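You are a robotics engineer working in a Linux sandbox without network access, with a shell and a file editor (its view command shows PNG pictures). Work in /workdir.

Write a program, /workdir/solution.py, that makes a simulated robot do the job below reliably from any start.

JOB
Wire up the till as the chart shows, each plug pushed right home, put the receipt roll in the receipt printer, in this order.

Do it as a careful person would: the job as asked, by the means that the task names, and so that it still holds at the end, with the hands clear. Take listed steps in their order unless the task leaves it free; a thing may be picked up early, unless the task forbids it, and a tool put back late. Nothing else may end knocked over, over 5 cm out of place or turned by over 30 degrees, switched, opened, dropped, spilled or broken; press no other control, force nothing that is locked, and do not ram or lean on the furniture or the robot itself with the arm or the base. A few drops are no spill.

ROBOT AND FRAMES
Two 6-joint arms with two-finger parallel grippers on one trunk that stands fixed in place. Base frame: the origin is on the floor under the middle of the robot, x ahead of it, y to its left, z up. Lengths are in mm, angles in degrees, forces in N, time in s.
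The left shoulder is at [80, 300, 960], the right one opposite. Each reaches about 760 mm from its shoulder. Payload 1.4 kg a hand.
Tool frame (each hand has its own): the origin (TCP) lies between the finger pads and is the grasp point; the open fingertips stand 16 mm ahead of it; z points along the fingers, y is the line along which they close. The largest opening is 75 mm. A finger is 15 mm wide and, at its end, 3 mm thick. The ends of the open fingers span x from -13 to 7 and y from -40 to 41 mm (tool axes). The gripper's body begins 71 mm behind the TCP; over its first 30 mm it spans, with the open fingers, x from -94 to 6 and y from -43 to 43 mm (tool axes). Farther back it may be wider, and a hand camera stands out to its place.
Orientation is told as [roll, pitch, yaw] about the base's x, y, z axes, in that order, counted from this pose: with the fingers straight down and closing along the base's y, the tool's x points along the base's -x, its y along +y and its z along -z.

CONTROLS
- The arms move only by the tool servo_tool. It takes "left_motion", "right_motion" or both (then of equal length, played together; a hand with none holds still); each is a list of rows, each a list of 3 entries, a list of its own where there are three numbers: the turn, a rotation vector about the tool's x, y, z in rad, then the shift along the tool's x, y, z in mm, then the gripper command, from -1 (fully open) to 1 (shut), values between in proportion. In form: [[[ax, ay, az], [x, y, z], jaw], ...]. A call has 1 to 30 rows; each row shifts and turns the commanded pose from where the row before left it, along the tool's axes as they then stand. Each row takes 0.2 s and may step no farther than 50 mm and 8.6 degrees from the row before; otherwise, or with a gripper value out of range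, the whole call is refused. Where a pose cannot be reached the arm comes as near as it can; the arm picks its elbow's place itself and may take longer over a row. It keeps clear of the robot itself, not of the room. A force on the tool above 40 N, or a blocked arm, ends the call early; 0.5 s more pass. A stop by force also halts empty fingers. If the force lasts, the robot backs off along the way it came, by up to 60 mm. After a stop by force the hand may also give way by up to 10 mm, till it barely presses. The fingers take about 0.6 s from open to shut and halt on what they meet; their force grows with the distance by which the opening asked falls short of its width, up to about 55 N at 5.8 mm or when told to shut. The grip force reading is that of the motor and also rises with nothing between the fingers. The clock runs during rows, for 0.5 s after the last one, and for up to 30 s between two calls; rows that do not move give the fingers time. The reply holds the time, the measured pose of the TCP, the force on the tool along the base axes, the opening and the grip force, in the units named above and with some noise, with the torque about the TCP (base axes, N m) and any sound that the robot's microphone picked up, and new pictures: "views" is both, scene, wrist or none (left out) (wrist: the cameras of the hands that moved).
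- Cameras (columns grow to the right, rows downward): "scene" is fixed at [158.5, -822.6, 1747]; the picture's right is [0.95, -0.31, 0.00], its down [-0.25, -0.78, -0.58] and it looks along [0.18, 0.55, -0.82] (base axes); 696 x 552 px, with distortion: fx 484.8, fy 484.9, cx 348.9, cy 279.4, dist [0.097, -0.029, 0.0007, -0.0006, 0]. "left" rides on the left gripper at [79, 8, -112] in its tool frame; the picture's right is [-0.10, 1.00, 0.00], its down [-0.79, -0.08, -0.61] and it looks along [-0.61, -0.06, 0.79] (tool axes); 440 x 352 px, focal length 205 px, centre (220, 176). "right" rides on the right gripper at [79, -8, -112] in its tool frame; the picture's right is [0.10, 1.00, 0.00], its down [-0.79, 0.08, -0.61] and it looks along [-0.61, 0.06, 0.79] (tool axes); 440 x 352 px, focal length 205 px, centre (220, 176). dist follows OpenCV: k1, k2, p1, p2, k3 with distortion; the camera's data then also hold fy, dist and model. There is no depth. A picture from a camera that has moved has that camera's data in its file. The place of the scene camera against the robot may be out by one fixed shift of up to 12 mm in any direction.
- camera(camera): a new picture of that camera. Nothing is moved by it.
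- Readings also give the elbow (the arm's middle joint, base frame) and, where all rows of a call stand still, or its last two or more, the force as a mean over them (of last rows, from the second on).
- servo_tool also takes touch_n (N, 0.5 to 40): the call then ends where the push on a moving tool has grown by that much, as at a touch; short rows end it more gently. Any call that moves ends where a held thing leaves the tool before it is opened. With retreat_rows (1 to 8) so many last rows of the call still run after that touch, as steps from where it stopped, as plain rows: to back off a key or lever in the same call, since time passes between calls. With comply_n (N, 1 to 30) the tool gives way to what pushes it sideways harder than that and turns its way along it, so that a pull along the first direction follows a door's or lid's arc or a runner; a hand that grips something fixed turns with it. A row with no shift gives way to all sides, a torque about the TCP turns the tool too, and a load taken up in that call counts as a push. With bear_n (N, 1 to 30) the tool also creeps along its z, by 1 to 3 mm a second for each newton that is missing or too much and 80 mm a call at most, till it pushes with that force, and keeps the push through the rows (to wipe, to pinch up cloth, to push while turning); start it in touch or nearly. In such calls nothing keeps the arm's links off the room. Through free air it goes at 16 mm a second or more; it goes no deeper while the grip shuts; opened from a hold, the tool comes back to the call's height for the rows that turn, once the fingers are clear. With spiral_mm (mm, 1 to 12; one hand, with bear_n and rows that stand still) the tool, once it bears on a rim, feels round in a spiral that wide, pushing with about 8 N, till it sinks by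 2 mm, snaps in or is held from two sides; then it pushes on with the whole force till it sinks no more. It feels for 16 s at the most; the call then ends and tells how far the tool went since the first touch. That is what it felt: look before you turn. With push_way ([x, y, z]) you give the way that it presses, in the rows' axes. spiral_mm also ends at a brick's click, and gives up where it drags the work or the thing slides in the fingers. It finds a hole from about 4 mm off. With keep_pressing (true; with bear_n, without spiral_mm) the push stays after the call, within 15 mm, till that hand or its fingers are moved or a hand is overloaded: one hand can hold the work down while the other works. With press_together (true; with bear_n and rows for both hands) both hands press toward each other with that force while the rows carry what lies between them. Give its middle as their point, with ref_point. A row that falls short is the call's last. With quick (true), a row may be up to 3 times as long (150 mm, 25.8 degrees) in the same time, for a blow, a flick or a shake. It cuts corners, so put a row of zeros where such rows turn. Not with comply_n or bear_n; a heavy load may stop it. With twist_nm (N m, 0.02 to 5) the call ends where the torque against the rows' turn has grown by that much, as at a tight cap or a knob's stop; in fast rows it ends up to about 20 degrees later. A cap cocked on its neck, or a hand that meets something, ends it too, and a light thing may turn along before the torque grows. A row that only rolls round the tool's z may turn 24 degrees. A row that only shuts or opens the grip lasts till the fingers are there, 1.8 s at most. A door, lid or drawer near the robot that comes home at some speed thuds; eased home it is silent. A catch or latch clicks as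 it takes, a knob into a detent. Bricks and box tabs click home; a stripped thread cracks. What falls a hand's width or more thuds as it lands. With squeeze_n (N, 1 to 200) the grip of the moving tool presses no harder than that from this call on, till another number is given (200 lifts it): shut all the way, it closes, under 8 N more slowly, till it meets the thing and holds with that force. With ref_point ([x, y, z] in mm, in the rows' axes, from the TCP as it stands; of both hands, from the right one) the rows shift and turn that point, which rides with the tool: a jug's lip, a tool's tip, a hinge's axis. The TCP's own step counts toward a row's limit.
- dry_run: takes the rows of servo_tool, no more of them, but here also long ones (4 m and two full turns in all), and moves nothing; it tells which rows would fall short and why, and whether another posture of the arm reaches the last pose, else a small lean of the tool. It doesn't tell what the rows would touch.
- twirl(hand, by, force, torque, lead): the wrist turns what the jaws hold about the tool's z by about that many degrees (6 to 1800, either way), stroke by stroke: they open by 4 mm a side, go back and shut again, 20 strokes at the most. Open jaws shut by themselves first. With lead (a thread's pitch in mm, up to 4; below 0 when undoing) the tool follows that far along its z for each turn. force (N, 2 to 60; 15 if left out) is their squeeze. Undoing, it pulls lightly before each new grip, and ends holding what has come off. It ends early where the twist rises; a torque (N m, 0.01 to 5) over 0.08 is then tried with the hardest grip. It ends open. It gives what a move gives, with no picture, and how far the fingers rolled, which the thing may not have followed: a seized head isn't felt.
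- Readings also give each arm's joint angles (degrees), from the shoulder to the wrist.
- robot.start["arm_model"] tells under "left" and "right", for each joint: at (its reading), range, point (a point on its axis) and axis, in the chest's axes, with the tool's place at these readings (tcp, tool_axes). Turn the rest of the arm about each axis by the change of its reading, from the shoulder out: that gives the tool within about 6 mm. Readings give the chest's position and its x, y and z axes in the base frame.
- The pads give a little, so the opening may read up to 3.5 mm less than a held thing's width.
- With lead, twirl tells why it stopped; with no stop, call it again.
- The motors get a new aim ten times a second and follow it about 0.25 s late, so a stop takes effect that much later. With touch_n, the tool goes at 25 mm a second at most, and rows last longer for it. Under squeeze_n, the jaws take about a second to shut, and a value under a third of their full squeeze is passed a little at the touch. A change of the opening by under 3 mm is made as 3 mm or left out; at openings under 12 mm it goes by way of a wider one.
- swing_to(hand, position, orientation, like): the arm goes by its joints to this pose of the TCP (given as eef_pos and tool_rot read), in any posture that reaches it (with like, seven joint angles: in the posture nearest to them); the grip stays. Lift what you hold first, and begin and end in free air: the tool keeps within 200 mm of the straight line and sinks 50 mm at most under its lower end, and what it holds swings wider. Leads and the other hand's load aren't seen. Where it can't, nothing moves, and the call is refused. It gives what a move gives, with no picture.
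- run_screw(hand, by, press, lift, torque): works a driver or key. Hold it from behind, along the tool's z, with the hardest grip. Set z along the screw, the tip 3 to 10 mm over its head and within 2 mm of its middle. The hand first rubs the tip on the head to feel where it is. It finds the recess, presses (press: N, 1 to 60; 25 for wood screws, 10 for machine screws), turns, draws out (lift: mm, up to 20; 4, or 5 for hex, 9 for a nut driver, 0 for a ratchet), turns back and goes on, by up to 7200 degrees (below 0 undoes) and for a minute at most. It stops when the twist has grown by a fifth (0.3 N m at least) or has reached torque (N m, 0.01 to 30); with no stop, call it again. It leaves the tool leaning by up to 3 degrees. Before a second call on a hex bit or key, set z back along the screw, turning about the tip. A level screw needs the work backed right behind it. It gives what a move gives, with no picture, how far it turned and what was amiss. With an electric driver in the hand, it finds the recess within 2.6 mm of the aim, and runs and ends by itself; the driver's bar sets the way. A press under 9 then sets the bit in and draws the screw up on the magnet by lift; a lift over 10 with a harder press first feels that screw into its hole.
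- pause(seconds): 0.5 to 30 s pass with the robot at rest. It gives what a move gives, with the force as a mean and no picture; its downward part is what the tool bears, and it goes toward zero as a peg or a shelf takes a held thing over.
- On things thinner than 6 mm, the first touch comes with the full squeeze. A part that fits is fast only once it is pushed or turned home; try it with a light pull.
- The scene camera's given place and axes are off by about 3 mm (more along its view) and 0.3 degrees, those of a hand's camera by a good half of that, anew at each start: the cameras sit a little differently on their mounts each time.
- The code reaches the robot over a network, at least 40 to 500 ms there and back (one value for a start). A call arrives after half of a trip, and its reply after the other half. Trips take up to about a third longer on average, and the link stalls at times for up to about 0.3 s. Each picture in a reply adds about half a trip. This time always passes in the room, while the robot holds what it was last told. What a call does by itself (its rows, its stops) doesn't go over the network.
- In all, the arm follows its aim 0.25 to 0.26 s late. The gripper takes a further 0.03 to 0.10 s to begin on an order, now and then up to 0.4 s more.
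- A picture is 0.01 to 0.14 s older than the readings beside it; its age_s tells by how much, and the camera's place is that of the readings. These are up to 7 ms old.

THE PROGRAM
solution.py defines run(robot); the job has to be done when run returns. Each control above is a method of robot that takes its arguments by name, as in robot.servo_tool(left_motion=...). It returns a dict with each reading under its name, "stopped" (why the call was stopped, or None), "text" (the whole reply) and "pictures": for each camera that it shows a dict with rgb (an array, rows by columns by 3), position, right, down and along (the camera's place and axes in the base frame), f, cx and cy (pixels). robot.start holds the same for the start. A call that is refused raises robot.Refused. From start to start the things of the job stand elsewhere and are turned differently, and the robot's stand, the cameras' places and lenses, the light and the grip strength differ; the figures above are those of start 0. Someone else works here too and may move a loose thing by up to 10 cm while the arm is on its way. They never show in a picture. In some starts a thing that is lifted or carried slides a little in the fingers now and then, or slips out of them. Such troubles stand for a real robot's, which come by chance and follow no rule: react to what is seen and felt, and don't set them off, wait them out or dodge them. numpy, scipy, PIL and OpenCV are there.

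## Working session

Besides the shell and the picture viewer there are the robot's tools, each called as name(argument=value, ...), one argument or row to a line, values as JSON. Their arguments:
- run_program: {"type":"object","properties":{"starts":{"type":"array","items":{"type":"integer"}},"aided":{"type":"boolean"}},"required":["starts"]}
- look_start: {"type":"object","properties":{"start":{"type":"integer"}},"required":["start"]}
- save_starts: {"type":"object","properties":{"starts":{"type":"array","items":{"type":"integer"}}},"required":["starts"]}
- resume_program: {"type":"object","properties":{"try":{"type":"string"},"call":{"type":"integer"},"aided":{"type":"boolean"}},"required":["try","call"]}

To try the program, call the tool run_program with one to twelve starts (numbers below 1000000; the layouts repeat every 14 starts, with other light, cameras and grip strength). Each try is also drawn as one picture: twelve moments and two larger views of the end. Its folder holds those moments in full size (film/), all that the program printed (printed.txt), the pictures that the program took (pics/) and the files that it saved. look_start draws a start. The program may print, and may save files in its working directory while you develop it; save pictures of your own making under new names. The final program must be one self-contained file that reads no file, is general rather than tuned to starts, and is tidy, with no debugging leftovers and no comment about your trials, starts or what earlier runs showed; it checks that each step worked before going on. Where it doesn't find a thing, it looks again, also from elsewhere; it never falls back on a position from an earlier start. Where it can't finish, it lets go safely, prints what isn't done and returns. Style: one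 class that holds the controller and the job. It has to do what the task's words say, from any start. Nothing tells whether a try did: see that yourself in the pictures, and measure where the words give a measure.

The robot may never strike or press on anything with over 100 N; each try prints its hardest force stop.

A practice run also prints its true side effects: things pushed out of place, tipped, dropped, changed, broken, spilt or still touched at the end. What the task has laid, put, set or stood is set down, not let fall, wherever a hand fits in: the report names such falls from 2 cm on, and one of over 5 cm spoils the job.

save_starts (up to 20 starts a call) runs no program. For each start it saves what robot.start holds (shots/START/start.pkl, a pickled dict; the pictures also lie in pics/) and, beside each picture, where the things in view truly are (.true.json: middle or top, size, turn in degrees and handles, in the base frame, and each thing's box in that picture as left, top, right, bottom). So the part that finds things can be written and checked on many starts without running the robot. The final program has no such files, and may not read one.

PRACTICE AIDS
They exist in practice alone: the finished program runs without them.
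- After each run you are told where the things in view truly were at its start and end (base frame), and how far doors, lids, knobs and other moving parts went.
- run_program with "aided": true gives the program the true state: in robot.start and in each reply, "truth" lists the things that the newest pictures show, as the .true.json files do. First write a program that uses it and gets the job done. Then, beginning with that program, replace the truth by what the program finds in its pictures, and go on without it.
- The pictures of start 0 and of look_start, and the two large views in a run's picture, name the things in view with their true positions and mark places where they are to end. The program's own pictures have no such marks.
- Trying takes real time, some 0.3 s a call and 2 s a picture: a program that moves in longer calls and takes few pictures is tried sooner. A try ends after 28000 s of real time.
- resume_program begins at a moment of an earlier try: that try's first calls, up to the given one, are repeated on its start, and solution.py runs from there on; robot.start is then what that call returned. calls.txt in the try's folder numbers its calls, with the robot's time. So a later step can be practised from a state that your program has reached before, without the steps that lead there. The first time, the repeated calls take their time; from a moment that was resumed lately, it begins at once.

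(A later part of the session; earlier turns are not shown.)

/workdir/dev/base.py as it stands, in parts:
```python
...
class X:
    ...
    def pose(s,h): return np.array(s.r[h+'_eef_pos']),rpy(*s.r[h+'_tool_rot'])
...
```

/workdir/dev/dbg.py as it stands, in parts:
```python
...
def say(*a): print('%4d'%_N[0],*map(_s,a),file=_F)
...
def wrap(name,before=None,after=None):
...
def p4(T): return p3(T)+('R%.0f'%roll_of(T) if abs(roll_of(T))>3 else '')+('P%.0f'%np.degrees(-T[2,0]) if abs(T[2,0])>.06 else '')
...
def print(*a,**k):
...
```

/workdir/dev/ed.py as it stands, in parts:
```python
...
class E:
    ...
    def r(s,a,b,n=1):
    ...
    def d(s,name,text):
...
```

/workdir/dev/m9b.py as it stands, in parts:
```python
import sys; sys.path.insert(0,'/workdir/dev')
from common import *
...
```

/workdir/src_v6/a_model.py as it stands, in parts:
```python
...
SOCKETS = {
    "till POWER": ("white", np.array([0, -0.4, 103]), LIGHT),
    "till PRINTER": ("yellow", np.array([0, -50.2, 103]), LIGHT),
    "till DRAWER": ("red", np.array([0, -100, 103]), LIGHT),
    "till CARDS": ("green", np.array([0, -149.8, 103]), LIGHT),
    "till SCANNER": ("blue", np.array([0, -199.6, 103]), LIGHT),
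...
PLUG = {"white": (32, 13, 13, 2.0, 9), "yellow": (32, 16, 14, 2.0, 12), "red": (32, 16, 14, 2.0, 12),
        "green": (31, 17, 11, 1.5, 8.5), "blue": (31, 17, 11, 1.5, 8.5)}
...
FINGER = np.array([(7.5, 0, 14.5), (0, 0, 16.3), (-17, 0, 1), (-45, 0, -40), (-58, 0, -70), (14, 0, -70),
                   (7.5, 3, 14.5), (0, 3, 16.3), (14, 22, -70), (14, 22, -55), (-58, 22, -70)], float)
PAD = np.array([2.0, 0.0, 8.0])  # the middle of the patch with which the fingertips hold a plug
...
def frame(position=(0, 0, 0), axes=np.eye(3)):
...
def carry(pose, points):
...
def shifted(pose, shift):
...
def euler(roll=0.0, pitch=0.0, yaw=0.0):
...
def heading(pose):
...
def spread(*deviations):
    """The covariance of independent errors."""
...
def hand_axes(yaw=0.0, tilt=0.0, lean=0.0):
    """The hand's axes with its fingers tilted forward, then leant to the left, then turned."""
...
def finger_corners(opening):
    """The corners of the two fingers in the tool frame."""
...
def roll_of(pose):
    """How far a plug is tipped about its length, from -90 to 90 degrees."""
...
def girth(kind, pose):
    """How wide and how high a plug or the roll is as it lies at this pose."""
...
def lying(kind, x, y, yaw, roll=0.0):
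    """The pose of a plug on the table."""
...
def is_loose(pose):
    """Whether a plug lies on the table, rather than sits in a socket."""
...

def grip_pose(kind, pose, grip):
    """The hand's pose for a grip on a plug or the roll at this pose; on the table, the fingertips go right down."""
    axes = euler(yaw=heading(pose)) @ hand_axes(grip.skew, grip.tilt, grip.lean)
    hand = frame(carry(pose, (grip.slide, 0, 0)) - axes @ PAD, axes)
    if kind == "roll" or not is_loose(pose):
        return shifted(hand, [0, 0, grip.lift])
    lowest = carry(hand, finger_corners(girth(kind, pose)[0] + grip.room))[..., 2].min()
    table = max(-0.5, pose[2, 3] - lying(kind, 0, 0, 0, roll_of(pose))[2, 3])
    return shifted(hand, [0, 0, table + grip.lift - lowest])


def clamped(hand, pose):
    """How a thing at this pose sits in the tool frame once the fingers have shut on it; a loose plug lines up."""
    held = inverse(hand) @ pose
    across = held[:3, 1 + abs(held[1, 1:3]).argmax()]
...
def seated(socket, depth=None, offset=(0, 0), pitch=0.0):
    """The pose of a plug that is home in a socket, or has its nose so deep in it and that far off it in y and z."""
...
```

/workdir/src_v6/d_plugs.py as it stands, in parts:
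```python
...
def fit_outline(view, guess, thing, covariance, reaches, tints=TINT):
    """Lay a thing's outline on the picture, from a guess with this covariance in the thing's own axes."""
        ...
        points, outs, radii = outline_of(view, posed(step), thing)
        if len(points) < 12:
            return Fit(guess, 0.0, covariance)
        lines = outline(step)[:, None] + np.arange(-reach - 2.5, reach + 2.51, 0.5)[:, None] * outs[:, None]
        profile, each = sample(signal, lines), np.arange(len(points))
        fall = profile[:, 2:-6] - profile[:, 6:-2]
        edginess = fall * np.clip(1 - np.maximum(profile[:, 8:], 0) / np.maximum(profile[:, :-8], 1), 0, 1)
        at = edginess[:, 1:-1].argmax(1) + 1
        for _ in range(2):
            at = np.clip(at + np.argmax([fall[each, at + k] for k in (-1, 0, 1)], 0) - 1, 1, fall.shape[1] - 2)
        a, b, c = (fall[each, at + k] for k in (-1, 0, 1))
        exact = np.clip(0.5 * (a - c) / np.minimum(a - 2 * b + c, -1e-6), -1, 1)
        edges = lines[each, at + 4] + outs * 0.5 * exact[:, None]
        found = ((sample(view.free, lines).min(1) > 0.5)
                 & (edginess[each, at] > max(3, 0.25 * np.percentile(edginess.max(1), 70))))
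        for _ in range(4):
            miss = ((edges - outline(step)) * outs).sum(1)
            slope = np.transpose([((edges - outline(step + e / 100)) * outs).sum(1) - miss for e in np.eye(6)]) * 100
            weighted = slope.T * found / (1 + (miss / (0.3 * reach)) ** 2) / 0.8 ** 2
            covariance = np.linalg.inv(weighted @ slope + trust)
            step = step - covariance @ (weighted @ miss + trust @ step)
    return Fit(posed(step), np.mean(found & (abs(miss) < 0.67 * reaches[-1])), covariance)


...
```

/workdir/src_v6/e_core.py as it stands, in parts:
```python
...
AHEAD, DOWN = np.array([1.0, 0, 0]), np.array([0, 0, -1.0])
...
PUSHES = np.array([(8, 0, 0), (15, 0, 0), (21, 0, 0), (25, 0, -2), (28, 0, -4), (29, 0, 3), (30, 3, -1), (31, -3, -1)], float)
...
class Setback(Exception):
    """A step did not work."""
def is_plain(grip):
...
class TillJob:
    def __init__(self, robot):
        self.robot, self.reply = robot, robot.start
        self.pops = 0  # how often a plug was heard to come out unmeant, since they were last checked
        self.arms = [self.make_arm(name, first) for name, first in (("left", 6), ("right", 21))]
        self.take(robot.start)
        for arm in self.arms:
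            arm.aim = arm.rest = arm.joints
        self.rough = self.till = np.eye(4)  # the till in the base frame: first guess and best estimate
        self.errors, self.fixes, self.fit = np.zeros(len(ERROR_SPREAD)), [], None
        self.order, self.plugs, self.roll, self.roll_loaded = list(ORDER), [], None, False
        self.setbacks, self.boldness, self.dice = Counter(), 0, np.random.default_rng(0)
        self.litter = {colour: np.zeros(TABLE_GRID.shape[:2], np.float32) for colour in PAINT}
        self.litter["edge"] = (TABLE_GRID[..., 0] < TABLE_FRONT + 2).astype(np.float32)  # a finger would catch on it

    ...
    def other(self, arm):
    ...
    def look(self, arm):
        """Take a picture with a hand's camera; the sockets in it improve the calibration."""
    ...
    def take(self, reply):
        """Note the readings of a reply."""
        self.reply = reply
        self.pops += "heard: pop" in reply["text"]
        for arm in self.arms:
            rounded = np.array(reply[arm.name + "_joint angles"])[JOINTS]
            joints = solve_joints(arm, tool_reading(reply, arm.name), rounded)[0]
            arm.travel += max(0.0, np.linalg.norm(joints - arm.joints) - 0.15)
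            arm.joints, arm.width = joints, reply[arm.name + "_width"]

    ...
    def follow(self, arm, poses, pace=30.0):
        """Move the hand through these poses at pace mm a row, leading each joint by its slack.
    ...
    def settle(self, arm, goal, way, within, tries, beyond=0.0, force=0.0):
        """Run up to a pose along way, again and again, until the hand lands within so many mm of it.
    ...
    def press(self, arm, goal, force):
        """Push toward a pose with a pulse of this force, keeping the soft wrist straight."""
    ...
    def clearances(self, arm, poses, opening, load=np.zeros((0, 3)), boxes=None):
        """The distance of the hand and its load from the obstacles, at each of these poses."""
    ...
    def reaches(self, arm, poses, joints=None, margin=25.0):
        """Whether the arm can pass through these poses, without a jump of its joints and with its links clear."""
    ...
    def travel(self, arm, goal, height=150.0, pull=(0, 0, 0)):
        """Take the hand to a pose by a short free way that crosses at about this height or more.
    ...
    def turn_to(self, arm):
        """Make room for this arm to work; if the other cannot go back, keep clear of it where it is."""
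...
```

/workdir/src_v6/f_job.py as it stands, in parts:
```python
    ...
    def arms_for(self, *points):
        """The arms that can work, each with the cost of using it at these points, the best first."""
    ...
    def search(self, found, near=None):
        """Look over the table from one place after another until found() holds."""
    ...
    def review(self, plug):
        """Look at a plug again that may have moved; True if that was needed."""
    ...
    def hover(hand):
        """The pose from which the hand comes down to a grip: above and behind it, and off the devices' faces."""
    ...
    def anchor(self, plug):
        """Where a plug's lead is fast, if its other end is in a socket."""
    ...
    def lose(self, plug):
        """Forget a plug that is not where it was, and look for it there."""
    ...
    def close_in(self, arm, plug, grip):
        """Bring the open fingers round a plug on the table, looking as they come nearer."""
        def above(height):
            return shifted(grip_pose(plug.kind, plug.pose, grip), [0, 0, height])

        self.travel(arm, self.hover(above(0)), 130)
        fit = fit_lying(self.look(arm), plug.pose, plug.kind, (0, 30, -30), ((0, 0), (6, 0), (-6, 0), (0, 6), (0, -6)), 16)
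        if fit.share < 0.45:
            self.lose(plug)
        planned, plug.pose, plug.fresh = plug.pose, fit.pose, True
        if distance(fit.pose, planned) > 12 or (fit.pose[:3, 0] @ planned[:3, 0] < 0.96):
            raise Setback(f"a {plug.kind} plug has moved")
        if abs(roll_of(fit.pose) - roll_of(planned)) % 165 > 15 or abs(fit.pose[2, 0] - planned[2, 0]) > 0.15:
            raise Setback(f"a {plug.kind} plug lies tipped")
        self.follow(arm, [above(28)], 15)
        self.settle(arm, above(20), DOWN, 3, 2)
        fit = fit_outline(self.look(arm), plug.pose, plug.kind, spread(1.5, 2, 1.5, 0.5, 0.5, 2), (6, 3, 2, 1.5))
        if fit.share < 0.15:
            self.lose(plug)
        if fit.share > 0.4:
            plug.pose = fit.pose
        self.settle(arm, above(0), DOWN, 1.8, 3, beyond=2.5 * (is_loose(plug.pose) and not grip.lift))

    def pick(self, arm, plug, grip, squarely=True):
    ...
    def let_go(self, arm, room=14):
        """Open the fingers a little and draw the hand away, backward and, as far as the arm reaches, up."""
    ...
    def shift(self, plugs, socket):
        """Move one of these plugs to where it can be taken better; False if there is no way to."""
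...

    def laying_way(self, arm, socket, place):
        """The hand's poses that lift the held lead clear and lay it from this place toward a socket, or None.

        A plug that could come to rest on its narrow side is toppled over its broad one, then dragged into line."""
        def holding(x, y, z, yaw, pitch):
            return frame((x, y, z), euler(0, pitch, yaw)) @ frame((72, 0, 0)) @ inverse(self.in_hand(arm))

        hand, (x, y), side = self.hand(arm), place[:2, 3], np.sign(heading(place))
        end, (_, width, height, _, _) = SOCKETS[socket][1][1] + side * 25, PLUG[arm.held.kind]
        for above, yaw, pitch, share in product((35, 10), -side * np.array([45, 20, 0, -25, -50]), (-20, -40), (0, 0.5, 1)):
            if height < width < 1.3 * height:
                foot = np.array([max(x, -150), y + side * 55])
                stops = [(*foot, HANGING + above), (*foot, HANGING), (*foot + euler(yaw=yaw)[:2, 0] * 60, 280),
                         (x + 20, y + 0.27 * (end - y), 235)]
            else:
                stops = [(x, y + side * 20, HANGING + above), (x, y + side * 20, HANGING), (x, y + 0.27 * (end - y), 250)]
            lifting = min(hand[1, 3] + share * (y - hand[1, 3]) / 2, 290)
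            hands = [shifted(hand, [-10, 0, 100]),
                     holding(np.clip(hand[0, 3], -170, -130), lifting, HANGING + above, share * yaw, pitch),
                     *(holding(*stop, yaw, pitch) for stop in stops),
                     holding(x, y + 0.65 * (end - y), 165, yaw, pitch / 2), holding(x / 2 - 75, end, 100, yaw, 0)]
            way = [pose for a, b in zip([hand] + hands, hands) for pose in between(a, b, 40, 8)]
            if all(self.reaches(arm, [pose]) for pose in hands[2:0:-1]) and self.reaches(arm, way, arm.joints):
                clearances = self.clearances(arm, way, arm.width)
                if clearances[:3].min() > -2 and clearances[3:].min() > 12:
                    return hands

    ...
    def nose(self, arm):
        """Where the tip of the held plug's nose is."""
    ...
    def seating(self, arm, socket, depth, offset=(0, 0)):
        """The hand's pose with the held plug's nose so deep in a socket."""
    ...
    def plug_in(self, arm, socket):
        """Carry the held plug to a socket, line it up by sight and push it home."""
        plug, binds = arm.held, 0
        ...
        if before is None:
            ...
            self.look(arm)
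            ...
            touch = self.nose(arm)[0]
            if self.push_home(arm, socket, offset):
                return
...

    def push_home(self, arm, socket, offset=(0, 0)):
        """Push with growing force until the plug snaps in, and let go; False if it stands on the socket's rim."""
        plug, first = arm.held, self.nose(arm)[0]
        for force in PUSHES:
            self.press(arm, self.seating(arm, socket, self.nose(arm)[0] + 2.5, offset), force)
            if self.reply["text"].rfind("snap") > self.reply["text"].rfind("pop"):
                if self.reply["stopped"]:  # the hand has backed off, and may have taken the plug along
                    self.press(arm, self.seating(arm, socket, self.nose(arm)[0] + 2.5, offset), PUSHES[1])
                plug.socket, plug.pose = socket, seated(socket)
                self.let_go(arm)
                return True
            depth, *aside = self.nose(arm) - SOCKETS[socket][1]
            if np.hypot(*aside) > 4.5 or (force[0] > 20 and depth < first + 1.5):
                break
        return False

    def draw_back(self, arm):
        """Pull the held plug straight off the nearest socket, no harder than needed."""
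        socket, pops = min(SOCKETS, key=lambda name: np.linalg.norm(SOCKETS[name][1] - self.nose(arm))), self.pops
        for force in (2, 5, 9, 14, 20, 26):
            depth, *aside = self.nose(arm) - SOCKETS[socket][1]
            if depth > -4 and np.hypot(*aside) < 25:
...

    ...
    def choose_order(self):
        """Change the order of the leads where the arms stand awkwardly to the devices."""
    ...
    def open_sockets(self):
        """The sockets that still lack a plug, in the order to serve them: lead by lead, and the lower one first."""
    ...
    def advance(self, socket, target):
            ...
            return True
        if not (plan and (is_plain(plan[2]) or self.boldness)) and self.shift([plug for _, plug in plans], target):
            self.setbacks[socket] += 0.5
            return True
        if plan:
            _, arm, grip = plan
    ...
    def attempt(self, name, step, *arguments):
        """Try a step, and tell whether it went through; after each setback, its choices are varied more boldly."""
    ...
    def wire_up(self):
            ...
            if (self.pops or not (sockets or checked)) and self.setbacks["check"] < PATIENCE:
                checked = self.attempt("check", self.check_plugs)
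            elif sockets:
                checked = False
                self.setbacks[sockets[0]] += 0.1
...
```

```bash
cd /workdir && cat > /tmp/e1.py <<'E'
import sys; sys.path.insert(0,'/workdir/dev')
from ed import E
with E('src/a_model.py') as e:
    e.d('grip_pose','''
def grip_pose(kind, pose, grip):
    """The hand's pose for a grip on a plug or the roll at this pose.

    On the table, the fingertips go right down, and as far to one side of the plug as to the other."""
    axes = euler(yaw=heading(pose)) @ hand_axes(grip.skew, grip.tilt, grip.lean)
    hand = frame(carry(pose, (grip.slide, 0, 0)) - axes @ PAD, axes)
    if kind == "roll" or not is_loose(pose):
        return shifted(hand, [0, 0, grip.lift])
    aside = euler(yaw=heading(pose) + grip.skew)[:, 1] * (FINGER[1] - PAD)[2] * np.sin(np.radians(grip.lean))
    lowest = carry(hand, finger_corners(girth(kind, pose)[0] + grip.room))[..., 2].min()
    table = max(-0.5, pose[2, 3] - lying(kind, 0, 0, 0, roll_of(pose))[2, 3])
    return shifted(hand, [0, 0, table + grip.lift - lowest] - aside)
''')
with E('src/f_job.py') as e:
    e.r('''        self.follow(arm, [above(28)], 15)
        self.settle(arm, above(20), DOWN, 3, 2)
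        fit = fit_outline(self.look(arm), plug.pose, plug.kind, spread(1.5, 2, 1.5, 0.5, 0.5, 2), (6, 3, 2, 1.5))
        if fit.share < 0.15:
            self.lose(plug)
        if fit.share > 0.4:
            plug.pose = fit.pose
        self.settle(arm, above(0), DOWN, 1.8, 3, beyond=2.5 * (is_loose(plug.pose) and not grip.lift))
''','''        for _ in range(2):
            self.follow(arm, [above(28)], 15)
            self.settle(arm, above(20), DOWN, 3, 2)
            fit = fit_outline(self.look(arm), plug.pose, plug.kind, spread(1.5, 2, 1.5, 0.5, 0.5, 2), (6, 3, 2, 1.5))
            if fit.share < 0.15:
                self.lose(plug)
            if fit.share > 0.4:
                plug.pose = fit.pose
            self.settle(arm, above(0), DOWN, 1.8, 3, beyond=2.5 * (is_loose(plug.pose) and not grip.lift))
            if self.hand(arm)[2, 3] < above(4.5)[2, 3]:
                return
        if not is_plain(grip):
            plug.fresh = False
            raise Setback(f"a finger landed on a {plug.kind} plug")
''')
    e.r('''    def laying_way(self''','''    def rake(self, plug):
        """Drag a plug that lies close under a device's face out to the open table; False if that cannot be done."""
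        tips = np.array([min(plug.pose[0, 3] + 14, -8), plug.pose[1, 3], 3])
        for (_, arm), lean, tilt, side in product(self.arms_for(tips), (30, 38), (20, 35, 0), (1, -1)):
            axes = hand_axes(-90 * side, tilt, lean * side)
            way = [frame(tips - axes @ FINGER[1] + step, axes) for step in ((-3, 0, 35), (0, 0, 0), (-60, 0, 0), (-60, 0, 45))]
            if self.clearances(arm, way, 0).min() > 2 and self.reaches(arm, way):
                self.turn_to(arm)
                arm.opening, plug.fresh = 0, False
                self.travel(arm, self.hover(way[1]), 130)
                self.look(arm)
                self.follow(arm, way[:1], 15)
                self.settle(arm, shifted(way[1], [0, 0, 20]), DOWN, 2, 3)
                self.follow(arm, way[1:], 6)
                return True
        return False

    def laying_way(self''')
    e.r('''        if not (plan and (is_plain(plan[2]) or self.boldness)) and self.shift([plug for _, plug in plans], target):
            self.setbacks[socket] += 0.5
            return True
''','''        plugs = [plug for _, plug in plans]
        cornered = [] if plan else [plug for plug in plugs if plug.pose[0, 3] > -50 and self.anchor(plug) is None]
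        if not (plan and (is_plain(plan[2]) or self.boldness)) and (self.shift(plugs, target) or any(map(self.rake, cornered))):
            self.setbacks[socket] += 0.5
            return True
''')
    e.d('push_home','''
    def push_home(self, arm, socket, offset=(0, 0)):
        """Push with growing force until the plug snaps in, and let go; False if it stands on the socket's rim.

        If the fingers meet the device's face first, the plug is left part way in, for the next check to push home."""
        plug, first = arm.held, self.nose(arm)[0]
        for force in PUSHES:
            self.press(arm, self.seating(arm, socket, self.nose(arm)[0] + 2.5, offset), force)
            snapped = self.reply["text"].rfind("snap") > self.reply["text"].rfind("pop")
            depth, *aside = self.nose(arm) - SOCKETS[socket][1]
            if not snapped and (np.hypot(*aside) > 4.5 or (force[0] > 20 and depth < first + 1.5)):
                break
            if snapped and self.reply["stopped"]:  # the hand has backed off, and may have taken the plug along
                self.press(arm, self.seating(arm, socket, depth + 2.5, offset), PUSHES[1])
            if snapped or (force[0] > 26 and depth > PLUG[plug.kind][4] + 5):
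                plug.socket, plug.pose = socket, seated(socket)
                self.doubts += not snapped
                self.let_go(arm)
                return True
        return False
''')
    e.s=e.s.replace('self.pops','self.doubts')
    e.r('socket, pops = min(','socket, doubts = min('); e.r('self.doubts = pops','self.doubts = doubts')
    e.r('        pops = self.doubts\n','        doubts = self.doubts\n'); e.r('self.doubts -= pops','self.doubts -= doubts')
    e.r('''                checked = self.attempt("check", self.check_plugs)
''','''                checked = self.attempt("check", self.check_plugs)
                self.setbacks["check"] += 0.3
''')
with E('src/e_core.py') as e:
    e.r('self.pops = 0  # how often a plug was heard to come out unmeant, since they were last checked','self.doubts = 0  # how often since the last check a plug was heard to come out, or not heard to go home')
    e.r('self.pops +=','self.doubts +=')
E
python /tmp/e1.py; grep -n "pops" src/*.py dev/dbg.py
cat > dev/x_rake.py <<'E'
PATIENCE=9
wrap('rake',lambda s,plug:say('RAKE',p4(plug.pose)),lambda s,r,x,plug:say('RAKED',r))
def experiment(self):
    self.attempt("till", self.find_till)
    self.choose_order()
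    self.attempt("search", self.search, lambda: len(self.plugs) == len(SOCKETS))
    near=[p for p in self.plugs if p.pose[0,3]>-40 and -460<p.pose[1,3]<260]
    kind=Counter(p.kind for p in near).most_common(1)[0][0]
    def push(p):
        for (_,arm),tilt in product(self.arms_for(p.pose[:3,3]),(55,48,40)):
            axes=hand_axes(0,tilt); x,y=p.pose[:2,3]
            way=[frame(np.array(t)-axes@FINGER[1],axes) for t in ((x-30,y,50),(x-25,y,7),(-19,y,7),(-45,y,12),(-60,y,60))]
            if self.reaches(arm,way) and self.clearances(arm,way,0).min()>-3:
                self.turn_to(arm); arm.opening=0; self.travel(arm,way[0],130); self.look(arm); self.follow(arm,way[1:],6); p.fresh=False; self.review(p); return
    for p in near:
        if p.kind==kind: self.attempt('push',push,p)
    sock=[s for s in self.open_sockets() if SOCKETS[s][0]==kind][0]
    for _ in range(9):
        if sock not in self.open_sockets(): break
        self.attempt(sock,self.work_on,sock)
E
./build.sh x_rake.py
```

```text
(no output)
```

run_program(
  starts=[196,209],
  aided=true,
)

```text
start 196: the program ran to its end; ended at 271 s after 83 calls; force stops 0; side effects: none; picture: runs/037_start196/film.png
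truly, at the start (base frame, mm): white lead middle [470.0, 142.0, 744.0]; white plug middle [459.0, -31.0, 746.0], turned 177.0 degrees; white plug middle [472.0, 316.0, 747.0], turned 1.0 degrees; yellow lead middle [490.0, 69.0, 745.0]; yellow plug middle [512.0, -102.0, 747.0], turned -178.0 degrees; yellow plug middle [442.0, 237.0, 748.0], turned 21.0 degrees; red lead middle [463.0, -346.0, 743.0]; red plug middle [449.0, -171.0, 747.0], turned 4.0 degrees; red plug middle [476.0, -521.0, 747.0], turned -176.0 degrees; green lead middle [369.0, -476.0, 743.0]; green plug middle [369.0, -302.0, 745.0], turned 0.0 degrees; green plug middle [369.0, -649.0, 745.0], turned 180.0 degrees; blue lead middle [521.0, -382.0, 743.0]; blue plug middle [521.0, -208.0, 745.0], turned 0.0 degrees; blue plug middle [521.0, -555.0, 745.0], turned 180.0 degrees; receipt roll middle [500.0, 225.0, 769.0], turned 0.0 degrees
truly, at the end (base frame, mm): white lead middle [470.0, 142.0, 744.0]; white plug middle [459.0, -31.0, 746.0], turned 177.0 degrees; white plug middle [472.0, 316.0, 747.0], turned 1.0 degrees; yellow lead middle [490.0, 69.0, 745.0]; yellow plug middle [512.0, -102.0, 747.0], turned -178.0 degrees; yellow plug middle [442.0, 237.0, 748.0], turned 21.0 degrees; red lead middle [460.0, -346.0, 743.0]; red plug middle [449.0, -171.0, 747.0], turned 4.0 degrees; red plug middle [471.0, -522.0, 747.0], turned -175.0 degrees; green lead middle [369.0, -476.0, 743.0]; green plug middle [369.0, -649.0, 745.0], turned 180.0 degrees; blue lead middle [416.0, -600.0, 754.0]; blue plug middle [400.0, -762.0, 745.0], turned -163.0 degrees; blue plug middle [528.0, -515.0, 780.0], turned -90.0 degrees; receipt roll middle [500.0, 225.0, 769.0], turned 0.0 degrees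; receipt printer top [600.0, 30.0, 780.0], turned -90.0 degrees

start 209: the program ran to its end; ended at 163 s after 46 calls; force stops 0; side effects: none; picture: runs/037_start209/film.png
truly, at the start (base frame, mm): white lead middle [317.0, 158.0, 743.0]; white plug middle [302.0, -15.0, 746.0], turned 175.0 degrees; white plug middle [332.0, 331.0, 746.0], turned -5.0 degrees; yellow lead middle [469.0, -22.0, 743.0]; yellow plug middle [468.0, -197.0, 747.0], turned 180.0 degrees; yellow plug middle [470.0, 154.0, 747.0], turned 0.0 degrees; red lead middle [463.0, -409.0, 743.0]; red plug middle [432.0, -237.0, 747.0], turned 10.0 degrees; red plug middle [494.0, -582.0, 747.0], turned -170.0 degrees; green lead middle [329.0, -297.0, 743.0]; green plug middle [313.0, -124.0, 745.0], turned 5.0 degrees; green plug middle [344.0, -469.0, 745.0], turned -175.0 degrees; blue lead middle [368.0, -380.0, 743.0]; blue plug middle [368.0, -207.0, 745.0], turned 0.0 degrees; blue plug middle [368.0, -553.0, 745.0], turned 180.0 degrees; receipt roll middle [450.0, 275.0, 769.0], turned 0.0 degrees
truly, at the end (base frame, mm): white lead middle [317.0, 158.0, 743.0]; white plug middle [302.0, -15.0, 746.0], turned 175.0 degrees; white plug middle [332.0, 331.0, 746.0], turned -5.0 degrees; yellow lead middle [474.0, -22.0, 743.0]; yellow plug middle [486.0, -197.0, 747.0], turned -174.0 degrees; yellow plug middle [484.0, 152.0, 747.0], turned -6.0 degrees; red lead middle [463.0, -409.0, 743.0]; red plug middle [432.0, -237.0, 747.0], turned 10.0 degrees; green lead middle [329.0, -297.0, 743.0]; green plug middle [313.0, -124.0, 745.0], turned 5.0 degrees; green plug middle [344.0, -469.0, 745.0], turned -175.0 degrees; blue lead middle [368.0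, -380.0, 743.0]; blue plug middle [368.0, -207.0, 745.0], turned 0.0 degrees; blue plug middle [368.0, -553.0, 745.0], turned 180.0 degrees; receipt roll middle [450.0, 275.0, 769.0], turned 0.0 degrees; receipt printer top [550.0, 80.0, 780.0], turned -90.0 degrees
```

```bash
cd /workdir && for r in 037_start196 037_start209; do echo $r; grep -v "look\|press\|aligned" runs/$r/dbg.txt | cut -c1-170 | tail -n +4 | head -20; done
```

```text
037_start196
  23   table r(-68 -417 6 / -84)1.0 g(-176 -551 6 / -90)1.0 r(-95 -71 6 / 93)0.9 g(-176 -201 6 / 90)0.9 b(-23 -107 6 / 89)0.9 b(-24 -456 6 / -91)0.9 w(-85 69 6 / -93)0.8 
  28   table r(-95 -72 7 / 94)1.0 b(-11 -109 7 / 81)1.0 w(-86 68 7 / -92)1.0 y(-32 1 6 / -84)1.0 r(-68 -417 6 / -84)0.9 g(-176 -551 6 / -90)0.9 g(-176 -201 6 / 90)0.8 b(-
  33   table r(-69 -418 7 / -84)1.0 b(-13 -457 6 / -81)0.9 r(-95 -72 7 / 94)0.9 b(-11 -109 7 / 81)0.9 w(-86 68 7 / -92)0.9 y(-32 1 6 / -84)0.9 g(-176 -551 6 / -90)0.8 g(-
  33 SHIFT None None
  33 SHIFT None None
  33 RAKE (-13 -457 6 / -81)
  40 RAKED True
  42   table r(-73 -418 7 / -90)1.0 b(-29 -457 6 / -89)1.0 r(-95 -72 7 / 94)0.8 b(-11 -109 7 / 81)0.8 w(-86 68 7 / -92)0.8 y(-32 1 6 / -84)0.8 g(-176 -551 6 / -90)0.7 g(-
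  42 SHIFT (-70 -487 6 / -89) 0
  42 WORK scanner : r blue (-29 -457 6 / -89) (t20 l10 k0 r12 s0 u0)
  52   picked w 16.40 prior [6.3 0.0 -13.4 -0.0 -27.0 0.0]
  58   table b(-13 -144 6 / 84)1.0 b(-70 -490 6 / -101)1.0 r(-73 -417 7 / -90)1.0 r(-95 -72 7 / 94)0.7? w(-86 68 7 / -92)0.7? y(-32 1 6 / -84)0.7? g(-176 -551 6 / -90)0.7
  58 WORK scanner : r blue (-70 -490 6 / -101) (t43 l9 k0 r22 s-10 u0)
  67   picked w 16.10 prior [14.2 -0.0 -10.8 -0.0 4.9 -0.0]
  67 LAY (-135 -666 6 / -70) [421, 0, -40, 0]
  81 !! ['heard: snap']
  83 HOME scanner
  83 END 270.40 real 155 cpu 24 {'scanner': 1}
037_start209
  27   table y(-10 200 7 / 84)1.0 r(-62 -188 6 / 100)0.9 r(1 -533 6 / -79)0.9 g(-150 -421 6 / -84)0.9 b(-126 -505 6 / -90)0.9 b(-127 -155 5 / 90)0.9 g(-182 -72 5 / 95)0.9
  33   table y(-10 -146 8 / -83)1.0 b(-127 -156 7 / 90)1.0 r(-62 -189 7 / 100)1.0 y(-10 200 7 / 84)0.9 r(1 -533 6 / -79)0.8 g(-150 -421 6 / -84)0.8 b(-126 -505 6 / -90)0.
  33 SHIFT None None
  33 SHIFT None None
  33 RAKE (-10 -146 8 / -83)
  34 SETBACK receipt printer : there is no free way [4.1, 0.0]
  36   table y(-10 -146 8 / -85)1.0 b(-127 -156 7 / 90)1.0 r(-62 -189 7 / 100)1.0 y(-10 200 7 / 84)0.8 r(1 -533 6 / -79)0.7 g(-150 -421 6 / -84)0.7 b(-126 -505 6 / -90)0.
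  36 SHIFT None None
  36 SHIFT None None
  36 RAKE (-10 -146 8 / -85)
  37 SETBACK receipt printer : there is no free way [4.1, 0.0]
  39   table y(-10 -146 8 / -82)1.0 b(-127 -156 7 / 89)1.0 r(-62 -190 7 / 100)1.0 y(-10 200 7 / 84)0.7 r(1 -533 6 / -79)0.7 g(-150 -421 6 / -84)0.7 b(-126 -505 6 / -90)0.
  39 SHIFT None None
  39 SHIFT None None
  39 RAKE (-10 -146 8 / -82)
  40 SETBACK receipt printer : there is no free way [4.1, 0.0]
  42   table y(-10 -146 8 / -82)1.0 r(-62 -189 7 / 100)1.0 b(-127 -156 8 / 90)0.9 y(-10 200 7 / 84)0.7 r(1 -533 6 / -79)0.6 g(-150 -421 6 / -84)0.6 b(-126 -505 6 / -90)0.
  42 SHIFT None None
  42 SHIFT None None
  42 RAKE (-10 -146 8 / -82)
```

```bash
cd /workdir && cat > /tmp/e1.py <<'E'
import sys; sys.path.insert(0,'/workdir/dev')
from ed import E
with E('src/f_job.py') as e:
    e.d('rake','''
    def rake(self, plug):
        """Drag a plug that lies close under a device's face out to the open table; False if that cannot be done."""
        tips = np.array([min(plug.pose[0, 3] + 14, -8), plug.pose[1, 3], 1])
        for (_, arm), lean, tilt, side in product(self.arms_for(tips), (30, 38), (20, 35, 0), self.dice.permutation([1, -1])):
            axes = hand_axes(-90 * side, tilt, lean * side)
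            hand = frame(tips - axes @ FINGER[1], axes)
            way = [shifted(hand, step) for step in ((-30, 0, 60), (0, 0, 20), (0, 0, 0), (-55, 0, 0), (-55, 0, 45))]
            if self.clearances(arm, way, 0).min() > 2 and self.reaches(arm, way):
                self.turn_to(arm)
                arm.opening, plug.fresh = 0, False
                self.travel(arm, way[0], 130)
                self.look(arm)
                self.follow(arm, way[1:2], 12)
                self.settle(arm, way[1], DOWN, 2, 3)
                self.follow(arm, way[2:], 6)
                return True
        return False
''')
E
python /tmp/e1.py; ./build.sh x_rake.py
```

```text
(no output)
```

run_program(
  starts=[209,198],
  aided=true,
)

```text
start 209: the program ran to its end; ended at 262 s after 82 calls; force stops 0; side effects: none; picture: runs/038_start209/film.png
truly, at the start (base frame, mm): white lead middle [317.0, 158.0, 743.0]; white plug middle [302.0, -15.0, 746.0], turned 175.0 degrees; white plug middle [332.0, 331.0, 746.0], turned -5.0 degrees; yellow lead middle [469.0, -22.0, 743.0]; yellow plug middle [468.0, -197.0, 747.0], turned 180.0 degrees; yellow plug middle [470.0, 154.0, 747.0], turned 0.0 degrees; red lead middle [463.0, -409.0, 743.0]; red plug middle [432.0, -237.0, 747.0], turned 10.0 degrees; red plug middle [494.0, -582.0, 747.0], turned -170.0 degrees; green lead middle [329.0, -297.0, 743.0]; green plug middle [313.0, -124.0, 745.0], turned 5.0 degrees; green plug middle [344.0, -469.0, 745.0], turned -175.0 degrees; blue lead middle [368.0, -380.0, 743.0]; blue plug middle [368.0, -207.0, 745.0], turned 0.0 degrees; blue plug middle [368.0, -553.0, 745.0], turned 180.0 degrees; receipt roll middle [450.0, 275.0, 769.0],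 turned 0.0 degrees
truly, at the end (base frame, mm): white lead middle [317.0, 158.0, 743.0]; white plug middle [302.0, -15.0, 746.0], turned 175.0 degrees; white plug middle [332.0, 331.0, 746.0], turned -5.0 degrees; yellow lead middle [370.0, -15.0, 752.0]; yellow plug middle [343.0, -182.0, 747.0], turned -174.0 degrees; yellow plug middle [481.0, 80.0, 780.0], turned -90.0 degrees; red lead middle [463.0, -409.0, 743.0]; red plug middle [494.0, -582.0, 747.0], turned -170.0 degrees; green lead middle [329.0, -297.0, 743.0]; green plug middle [313.0, -124.0, 745.0], turned 5.0 degrees; blue plug middle [368.0, -553.0, 745.0], turned 180.0 degrees; receipt roll middle [450.0, 275.0, 769.0], turned 0.0 degrees; receipt printer top [550.0, 80.0, 780.0], turned -90.0 degrees; wiring chart middle [822.0, 220.0, 873.0], turned -90.0 degrees

start 198: the program ran to its end; ended at 513 s after 158 calls; force stops 0; side effects: none; picture: runs/038_start198/film.png
truly, at the start (base frame, mm): white lead middle [327.0, 206.0, 743.0]; white plug middle [347.0, 33.0, 746.0], turned -173.0 degrees; white plug middle [307.0, 378.0, 746.0], turned 7.0 degrees; yellow lead middle [419.0, 111.0, 743.0]; yellow plug middle [445.0, -62.0, 747.0], turned -171.0 degrees; yellow plug middle [393.0, 285.0, 747.0], turned 8.0 degrees; red lead middle [469.0, -342.0, 743.0]; red plug middle [459.0, -167.0, 747.0], turned 3.0 degrees; red plug middle [479.0, -517.0, 747.0], turned -177.0 degrees; green lead middle [313.0, -277.0, 743.0]; green plug middle [310.0, -103.0, 745.0], turned 1.0 degrees; green plug middle [316.0, -450.0, 745.0], turned -179.0 degrees; blue lead middle [415.0, -340.0, 743.0]; blue plug middle [393.0, -168.0, 745.0], turned 7.0 degrees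; blue plug middle [437.0, -512.0, 745.0], turned -173.0 degrees; receipt roll middle [450.0, 325.0, 769.0], turned 0.0 degrees
truly, at the end (base frame, mm): white lead middle [327.0, 206.0, 743.0]; white plug middle [347.0, 33.0, 746.0], turned -173.0 degrees; white plug middle [307.0, 378.0, 746.0], turned 7.0 degrees; yellow lead middle [419.0, 111.0, 743.0]; yellow plug middle [445.0, -62.0, 747.0], turned -171.0 degrees; yellow plug middle [393.0, 285.0, 747.0], turned 8.0 degrees; red lead middle [355.0, -246.0, 753.0]; red plug middle [481.0, -160.0, 780.0], turned -90.0 degrees; red plug middle [298.0, -408.0, 747.0], turned 169.0 degrees; green lead middle [331.0, -268.0, 743.0]; green plug middle [309.0, -102.0, 745.0], turned -1.0 degrees; green plug middle [328.0, -430.0, 745.0], turned 161.0 degrees; blue lead middle [413.0, -342.0, 743.0]; blue plug middle [388.0, -170.0, 745.0], turned 9.0 degrees; blue plug middle [437.0, -515.0, 745.0], turned -169.0 degrees; receipt roll middle [450.0, 325.0, 769.0], turned 0.0 degrees
```

```bash
cd /workdir && for r in 038_start209 038_start198; do echo $r; grep -v "look\|press\|aligned\|None None" runs/$r/dbg.txt | cut -c1-130 | tail -n +6 | head -20; done
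```

```text
038_start209
  32 RAKE (-10 200 8 / 82)
  38 RAKED True
  40   table y(-28 201 6 / 90)1.0 y(-10 -144 9 / 97)0.8 r(-62 -190 7 / 100)0.8 b(-127 -156 7 / 90)0.7 r(1 -533 6 / -78)0.7 g(-150 
  40 SHIFT (-70 201 7 / 90) 0
  40 WORK receipt printer : l yellow (-28 201 6 / 90) (t20 l10 k180 r12 s0 u0)
  48   picked w 15.10 prior [4.4 -0.0 -8.2 0.0 26.8 180.0]
  54   table y(-68 205 6 / 92)1.0 w(-193 33 6 / -95)1.0 w(-163 382 7 / 86)1.0 y(-12 -136 9 / 104)0.9 r(-62 -190 7 / 100)0.7? b(-12
  54 WORK receipt printer : r yellow (-68 205 6 / 92) (t43 l0 k0 r22 s-3 u0)
  65   picked w 15.10 prior [6.1 0.0 -9.9 0.0 -3.5 -0.0]
  65 LAY (-135 -121 7 / -70) [400, 0, -20, 45]
  80 !! ['heard: snap']
  82 HOME receipt printer
  82 END 261.60 real 166 cpu 31 {'receipt printer': 1}
038_start198
  27 WORK cash drawer : r red (-16 -517 7 / -86) (t20 l0 k0 r22 s0 u0)
  36   picked w 15.00 prior [5.5 0.0 -10.2 -0.0 -26.8 0.0]
  42   table r(-70 -574 7 / -82)1.0 b(-57 -513 6 / -83)1.0 r(-15 -225 5 / 77)0.9 g(-179 -447 5 / -89)0.9 b(-102 -167 7 / 98)0.9? y
  42 WORK cash drawer : r red (-70 -574 7 / -82) (t48.5 l0 k0 r22 s-10 u0)
  50   picked w 15.00 prior [14.3 0.0 -8.2 0.0 1.8 0.0]
  50 LAY (-135 -411 7 / -70) [400, 0, -20, 20]
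  58 SETBACK cash drawer : a red plug sits askew in the fingers [3.8, 14.7]
  65   table g(-179 -452 6 / -89)1.0 b(-58 -516 6 / -79)1.0 b(-102 -167 5 / 97)1.0 y(-50 -60 7 / -82)0.9 r(-76 -113 7 / 32)R-620.8
  65 SHIFT (-76 -113 7 / 32) -35.00
  65 WORK cash drawer : l red (-76 -113 7 / 32)R-62 (t0 l18 k200 r12 s0 u0)
  71   table y(-49 -60 7 / -80)1.0 g(-185 -103 7 / 91)1.0 b(-102 -168 6 / 97)1.0 r(-75 -118 7 / 30)0.9 g(-179 -452 6 / -89)0.9 b(-
  71 SETBACK cash drawer : a red plug is not where it was [25.6, 3.5]
  71 WORK cash drawer : r red (-75 -118 7 / 30) (t48.5 l0 k-12 r22 s-3 u0)
  80   picked w 15.00 prior [4.0 0.0 -8.9 -0.0 2.5 -0.0]
  80 LAY (-135 -411 7 / -70) [400, 0, -20, 20]
  99 !! ['stopped in row 10 (right hand): the arm was blocked; the commanded pose is now the measured one']
 100 !! ['stopped in row 11 (right hand): the arm was blocked; the commanded pose is now the measured one']
 101 MISSED cash drawer
 120 !! ['stopped in row 10 (right hand): the arm was blocked; the commanded pose is now the measured one']
 121 !! ['stopped in row 11 (right hand): the arm was blocked; the commanded pose is now the measured one']
```

```bash
cd /workdir && awk '$1>=50' runs/038_start198/dbg.txt | grep -v "table" | cut -c1-160 | head -48; tail -12 runs/038_start198/dbg.txt | cut -c1-160
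```

```text
  50   picked w 15.00 prior [14.3 0.0 -8.2 0.0 1.8 0.0]
  50 LAY (-135 -411 7 / -70) [400, 0, -20, 20]
  56   look r marks 5 [-85.8 -162.1 47.5 -0.6 -48.2 0.9] corr [-0.0 -0.1 -0.2] held 0.96 [14.2 0.8 -9.4 -0.0 -8.2 0.2]
  58   look r marks 2 [-50.2 -160.3 50.8 0.3 -39.0 -0.1] corr [-0.1 0.7 0.0] held 0.98 [14.2 0.8 -9.5 -0.0 -8.3 0.2]
  58 SETBACK cash drawer : a red plug sits askew in the fingers [3.8, 14.7]
  65   look r marks 3 [-152.7 -412.8 166.5 0.3 0.3 -0.3] corr [0.9 0.3 0.6]
  65 SHIFT (-76 -113 7 / 32) -35.00
  65 WORK cash drawer : l red (-76 -113 7 / 32)R-62 (t0 l18 k200 r12 s0 u0)
  68   look l marks 3 [-63.8 -88.3 88.5 17.9 0.1 -127.7] corr [2.3 1.5 -0.2]
  71   look r marks 5 [-113.3 -114.1 166.7 0.1 0.1 0.7] corr [0.8 1.1 0.2]
  71 SETBACK cash drawer : a red plug is not where it was [25.6, 3.5]
  71 WORK cash drawer : r red (-75 -118 7 / 30) (t48.5 l0 k-12 r22 s-3 u0)
  73   look r marks 6 [-98.6 -127.0 82.2 -0.4 -47.6 18.3] corr [-0.3 0.5 -0.1]
  76   look r marks 4 [-79.6 -120.5 34.4 -0.1 -48.5 18.0] corr [-0.3 -0.3 -0.0]
  80   picked w 15.00 prior [4.0 0.0 -8.9 -0.0 2.5 -0.0]
  80 LAY (-135 -411 7 / -70) [400, 0, -20, 20]
  87   look r marks 5 [-74.3 -162.0 51.0 -0.5 -49.3 0.5] corr [0.1 -0.4 -0.3] held 0.92 [3.7 1.1 -8.6 -0.1 0.4 -0.2]
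  89   look r marks 4 [-41.4 -161.1 48.0 -0.0 -47.9 0.3] corr [-0.5 1.0 -0.1] held 0.90 [3.7 1.0 -8.6 -0.1 0.4 -0.1]
  92   look r marks 5 [-37.8 -161.8 47.2 -0.0 -51.2 0.3] corr [-0.4 0.7 -0.4] held 0.80 [3.7 1.0 -8.6 -0.1 0.4 -0.1]
  93   aligned [5.0 0.1 0.7]
  94   press 8 [6.5 -0.6 0.4]
  95   press 15 [8.6 -0.7 0.2]
  96   press 21 [9.1 -1.0 0.4]
  97   press 25 [9.8 -0.8 0.2]
  98   press 28 [10.2 -0.6 0.3]
  99 !! ['stopped in row 10 (right hand): the arm was blocked; the commanded pose is now the measured one']
  99   press 29 [11.8 -0.7 3.0]
 100 !! ['stopped in row 11 (right hand): the arm was blocked; the commanded pose is now the measured one']
 100   press 30 [11.9 -0.2 2.0]
 101   press 31 [11.9 -1.0 0.7]
 101 MISSED cash drawer
 102   press -2 [9.4 1.7 2.1]
 103   press -5 [9.0 1.8 1.6]
 104   press -9 [8.2 1.8 1.1]
 105   press -14 [7.7 2.1 1.5]
 106   press -20 [-18.8 -5.0 -14.7]
 108   look r marks 5 [-72.2 -161.9 50.5 -0.3 -49.5 0.1] corr [-0.1 -0.8 -0.6] held 0.90 [3.7 1.0 -8.5 -0.1 0.4 -0.1]
 111   look r marks 5 [-39.9 -158.7 46.6 0.5 -51.9 -0.3] corr [-0.3 1.0 0.2] held 0.88 [3.7 0.9 -8.5 -0.1 0.8 -0.2]
 113   look r marks 5 [-35.7 -162.7 46.4 -0.2 -51.8 0.4] corr [-0.1 0.4 0.0] held 0.84 [3.7 0.9 -8.5 -0.1 0.8 -0.2]
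 114   aligned [4.9 -0.5 0.7]
 115   press 8 [6.2 -0.4 0.6]
 116   press 15 [8.6 -0.4 0.9]
 117   press 21 [9.1 -0.6 0.2]
 118   press 25 [9.5 -0.5 0.3]
 119   press 28 [10.1 -0.5 0.6]
 120 !! ['stopped in row 10 (right hand): the arm was blocked; the commanded pose is now the measured one']
 120   press 29 [10.6 -0.5 2.3]
 121 !! ['stopped in row 11 (right hand): the arm was blocked; the commanded pose is now the measured one']
 141   picked w 15.00 prior [11.2 0.0 -8.6 -0.0 1.9 -0.0]
 141 LAY (-135 -411 7 / -70) [400, 0, -20, 20]
 147   look r marks 5 [-80.6 -161.5 52.0 -0.3 -48.5 0.7] corr [0.3 0.2 0.1] held 0.89 [11.1 0.4 -8.4 0.0 2.5 -0.1]
 150   look r marks 5 [-48.9 -160.7 46.7 0.3 -49.7 -0.1] corr [-0.4 0.3 -0.2] held 0.89 [11.1 0.4 -8.3 0.0 2.4 -0.1]
 152   look r marks 5 [-42.4 -160.7 49.7 -0.1 -49.2 0.1] corr [0.2 0.1 0.1] held 0.82 [11.1 0.4 -8.4 0.0 2.3 -0.1]
 153   aligned [4.3 -0.6 0.7]
 154   press 8 [5.6 -0.5 0.4]
 155   press 15 [9.2 -0.5 0.4]
 156 !! ['heard: snap']
 156   press 21 [14.6 0.0 0.9]
 158 HOME cash drawer
 158 END 512.50 real 355 cpu 27 {'cash drawer': 3}
```

```bash
cd /workdir && python - <<'E'
import glob,re
import numpy as np
for f in sorted(glob.glob('runs/0[23][0-9]_start*/dbg.txt')):
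    st=int(re.search(r'start(\d+)',f)[1])
    if int(f[5:8])<23 or st%14==9: continue
    P=[]; seq=[]; held=''
    for l in open(f):
        if 'held' in l: held=l.split('held')[1].strip(); hand=re.search(r'\[(.*?)\]',l)[1].split()
        if 'aligned' in l: P=[float(re.search(r'\[(\S+)',l)[1])]
        m=re.search(r'press (\d+) \[(\S+)',l)
        if m: P.append(float(m[2]))
        m=re.search(r'(HOME|MISSED) (.*)',l)
        if m and len(P)>1:
            if m[1]=='MISSED' or (seq and seq[-1][0]==m[2] and seq[-1][1]=='M'): seq.append((m[2],m[1][0],len(P)-1,P[0],P[-1],held.split()[0],held.split()[1][1:],held.split()[5],hand[4]))
    if seq: print(f[5:17],' | '.join('%s %s n%d %.0f>%.0f sh%s x%s p%s h%s'%((s[0].split()[-1],)+s[1:]) for s in seq)[:330])
E
```

```text
023_start154 printer M n3 -0>-0 sh0.96 x7.1 p-4.7 h-42.6 | printer M n3 -0>-1 sh0.96 x7.2 p-5.1 h-42.7 | printer M n3 0>0 sh0.96 x7.6 p-4.5 h-42.3 | printer H n3 1>12 sh1.00 x7.7 p-8.5 h-39.3
023_start158 POWER M n3 1>1 sh0.77 x5.4 p-2.7 h-43.9 | POWER H n3 2>10 sh0.64 x5.2 p-2.9 h-44.7
023_start159 SCANNER M n3 -0>-0 sh1.00 x5.3 p-3.6 h-43.3 | SCANNER H n3 0>9 sh1.00 x5.4 p-3.6 h-43.6
023_start160 printer M n3 -0>-1 sh0.94 x7.0 p-2.6 h-44.8 | printer M n3 -0>-1 sh0.94 x7.3 p-2.4 h-44.6 | printer M n3 0>0 sh0.93 x7.6 p-3.2 h-44.1 | printer H n3 1>12 sh0.94 x7.4 p-3.1 h-43.9
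023_start161 reader M n3 3>3 sh0.94 x6.2 p-3.7 h-43.8 | reader H n3 2>10 sh0.94 x4.1 p-3.0 h-43.8
023_start162 SCANNER M n3 3>3 sh0.83 x7.2 p-5.6 h-50.2 | SCANNER H n3 2>9 sh0.91 x5.4 p-4.4 h-42.7
023_start164 reader M n3 -0>-0 sh0.94 x6.3 p-2.4 h-44.9 | reader M n3 1>1 sh0.98 x6.8 p-2.4 h-44.8 | reader H n3 0>8 sh0.85 x6.4 p-1.9 h-44.5
023_start165 DRAWER M n8 8>19 sh0.88 x5.0 p-5.7 h-41.7 | DRAWER M n8 8>18 sh0.98 x5.1 p-5.6 h-41.4 | DRAWER H n3 4>14 sh0.98 x5.8 p-3.5 h-43.8
024_start168 reader M n3 1>1 sh1.00 x5.1 p-3.6 h-43.6 | reader H n3 2>10 sh0.94 x4.8 p-3.6 h-43.8
024_start173 PRINTER M n3 3>4 sh0.90 x6.0 p2.4 h-49.4 | PRINTER H n3 3>13 sh0.91 x3.7 p2.7 h-49.8 | supply M n1 8>7 sh0.71 x4.0 p-5.8 h-41.3 | supply H n4 -0>8 sh0.89 x6.6 p-3.1 h-44.4
024_start175 printer M n3 2>2 sh0.96 x6.3 p-4.4 h-42.4 | printer M n3 1>0 sh0.98 x5.1 p-3.4 h-43.2 | printer M n3 0>0 sh0.98 x4.8 p-3.5 h-43.7 | printer H n3 3>13 sh0.98 x4.7 p-3.6 h-43.5
027_start184 CARDS M n3 3>3 sh0.96 x6.9 p-5.8 h-40.9 | CARDS H n3 2>10 sh0.98 x5.4 p-5.8 h-41.1
027_start185 PRINTER M n3 4>5 sh0.62 x8.0 p-4.3 h-42.5 | PRINTER H n3 3>14 sh0.63 x4.8 p-3.2 h-43.6
027_start188 printer M n3 -0>-1 sh0.91 x5.9 p-2.8 h-43.9 | printer H n3 2>13 sh0.91 x6.4 p-3.0 h-44.4 | PRINTER M n2 11>18 sh0.39 x5.1 p2.9 h-49.6 | PRINTER M n3 12>18 sh0.43 x5.2 p1.5 h-48.8 | PRINTER H n3 4>14 sh1.00 x5.2 p-9.9 h-37.1
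027_start193 CARDS M n3 1>1 sh0.98 x7.0 p-3.4 h-41.7 | CARDS H n3 2>9 sh0.98 x6.7 p-2.6 h-44.1
036_start199 PRINTER M n3 4>4 sh0.98 x7.7 p-3.2 h-44.0 | PRINTER H n3 4>14 sh0.96 x4.6 p-1.7 h-44.3 | drawer M n8 4>11 sh0.94 x7.2 p-0.8 h-49.9 | drawer M n8 3>9 sh0.90 x7.2 p-0.8 h-50.9 | drawer H n4 3>14 sh0.80 x5.7 p7.5 h-55.5 | scanner M n3 3>3 sh0.73 x2.2 p-0.3 h-47.6 | scanner M n3 1>2 sh0.71 x0.2 p-3.1 h-47.7 | scanner H n4 1>9 sh0.83
036_start200 DRAWER M n8 13>20 sh0.65 x6.4 p-7.9 h-39.3 | DRAWER M n8 13>22 sh0.66 x6.7 p-6.7 h-39.7
036_start203 printer M n3 2>1 sh0.96 x5.9 p-3.9 h-42.9 | printer H n3 3>13 sh0.98 x5.0 p-3.4 h-43.6
036_start204 CARDS M n3 3>3 sh1.00 x5.8 p-3.9 h-42.3 | CARDS H n3 2>10 sh1.00 x4.5 p-3.3 h-43.4
036_start206 scanner M n3 2>2 sh0.93 x15.1 p-4.6 h-42.0 | scanner H n3 2>10 sh0.98 x14.1 p-3.9 h-42.9
036_start207 CARDS M n3 1>1 sh0.98 x6.9 p-3.7 h-41.0 | CARDS H n3 2>10 sh0.89 x6.0 p-3.0 h-44.1
038_start198 drawer M n8 5>12 sh0.80 x3.7 p0.4 h-51.2 | drawer M n8 5>11 sh0.84 x3.7 p0.8 h-51.8 | drawer H n3 4>15 sh0.82 x11.1 p2.3 h-49.2
```

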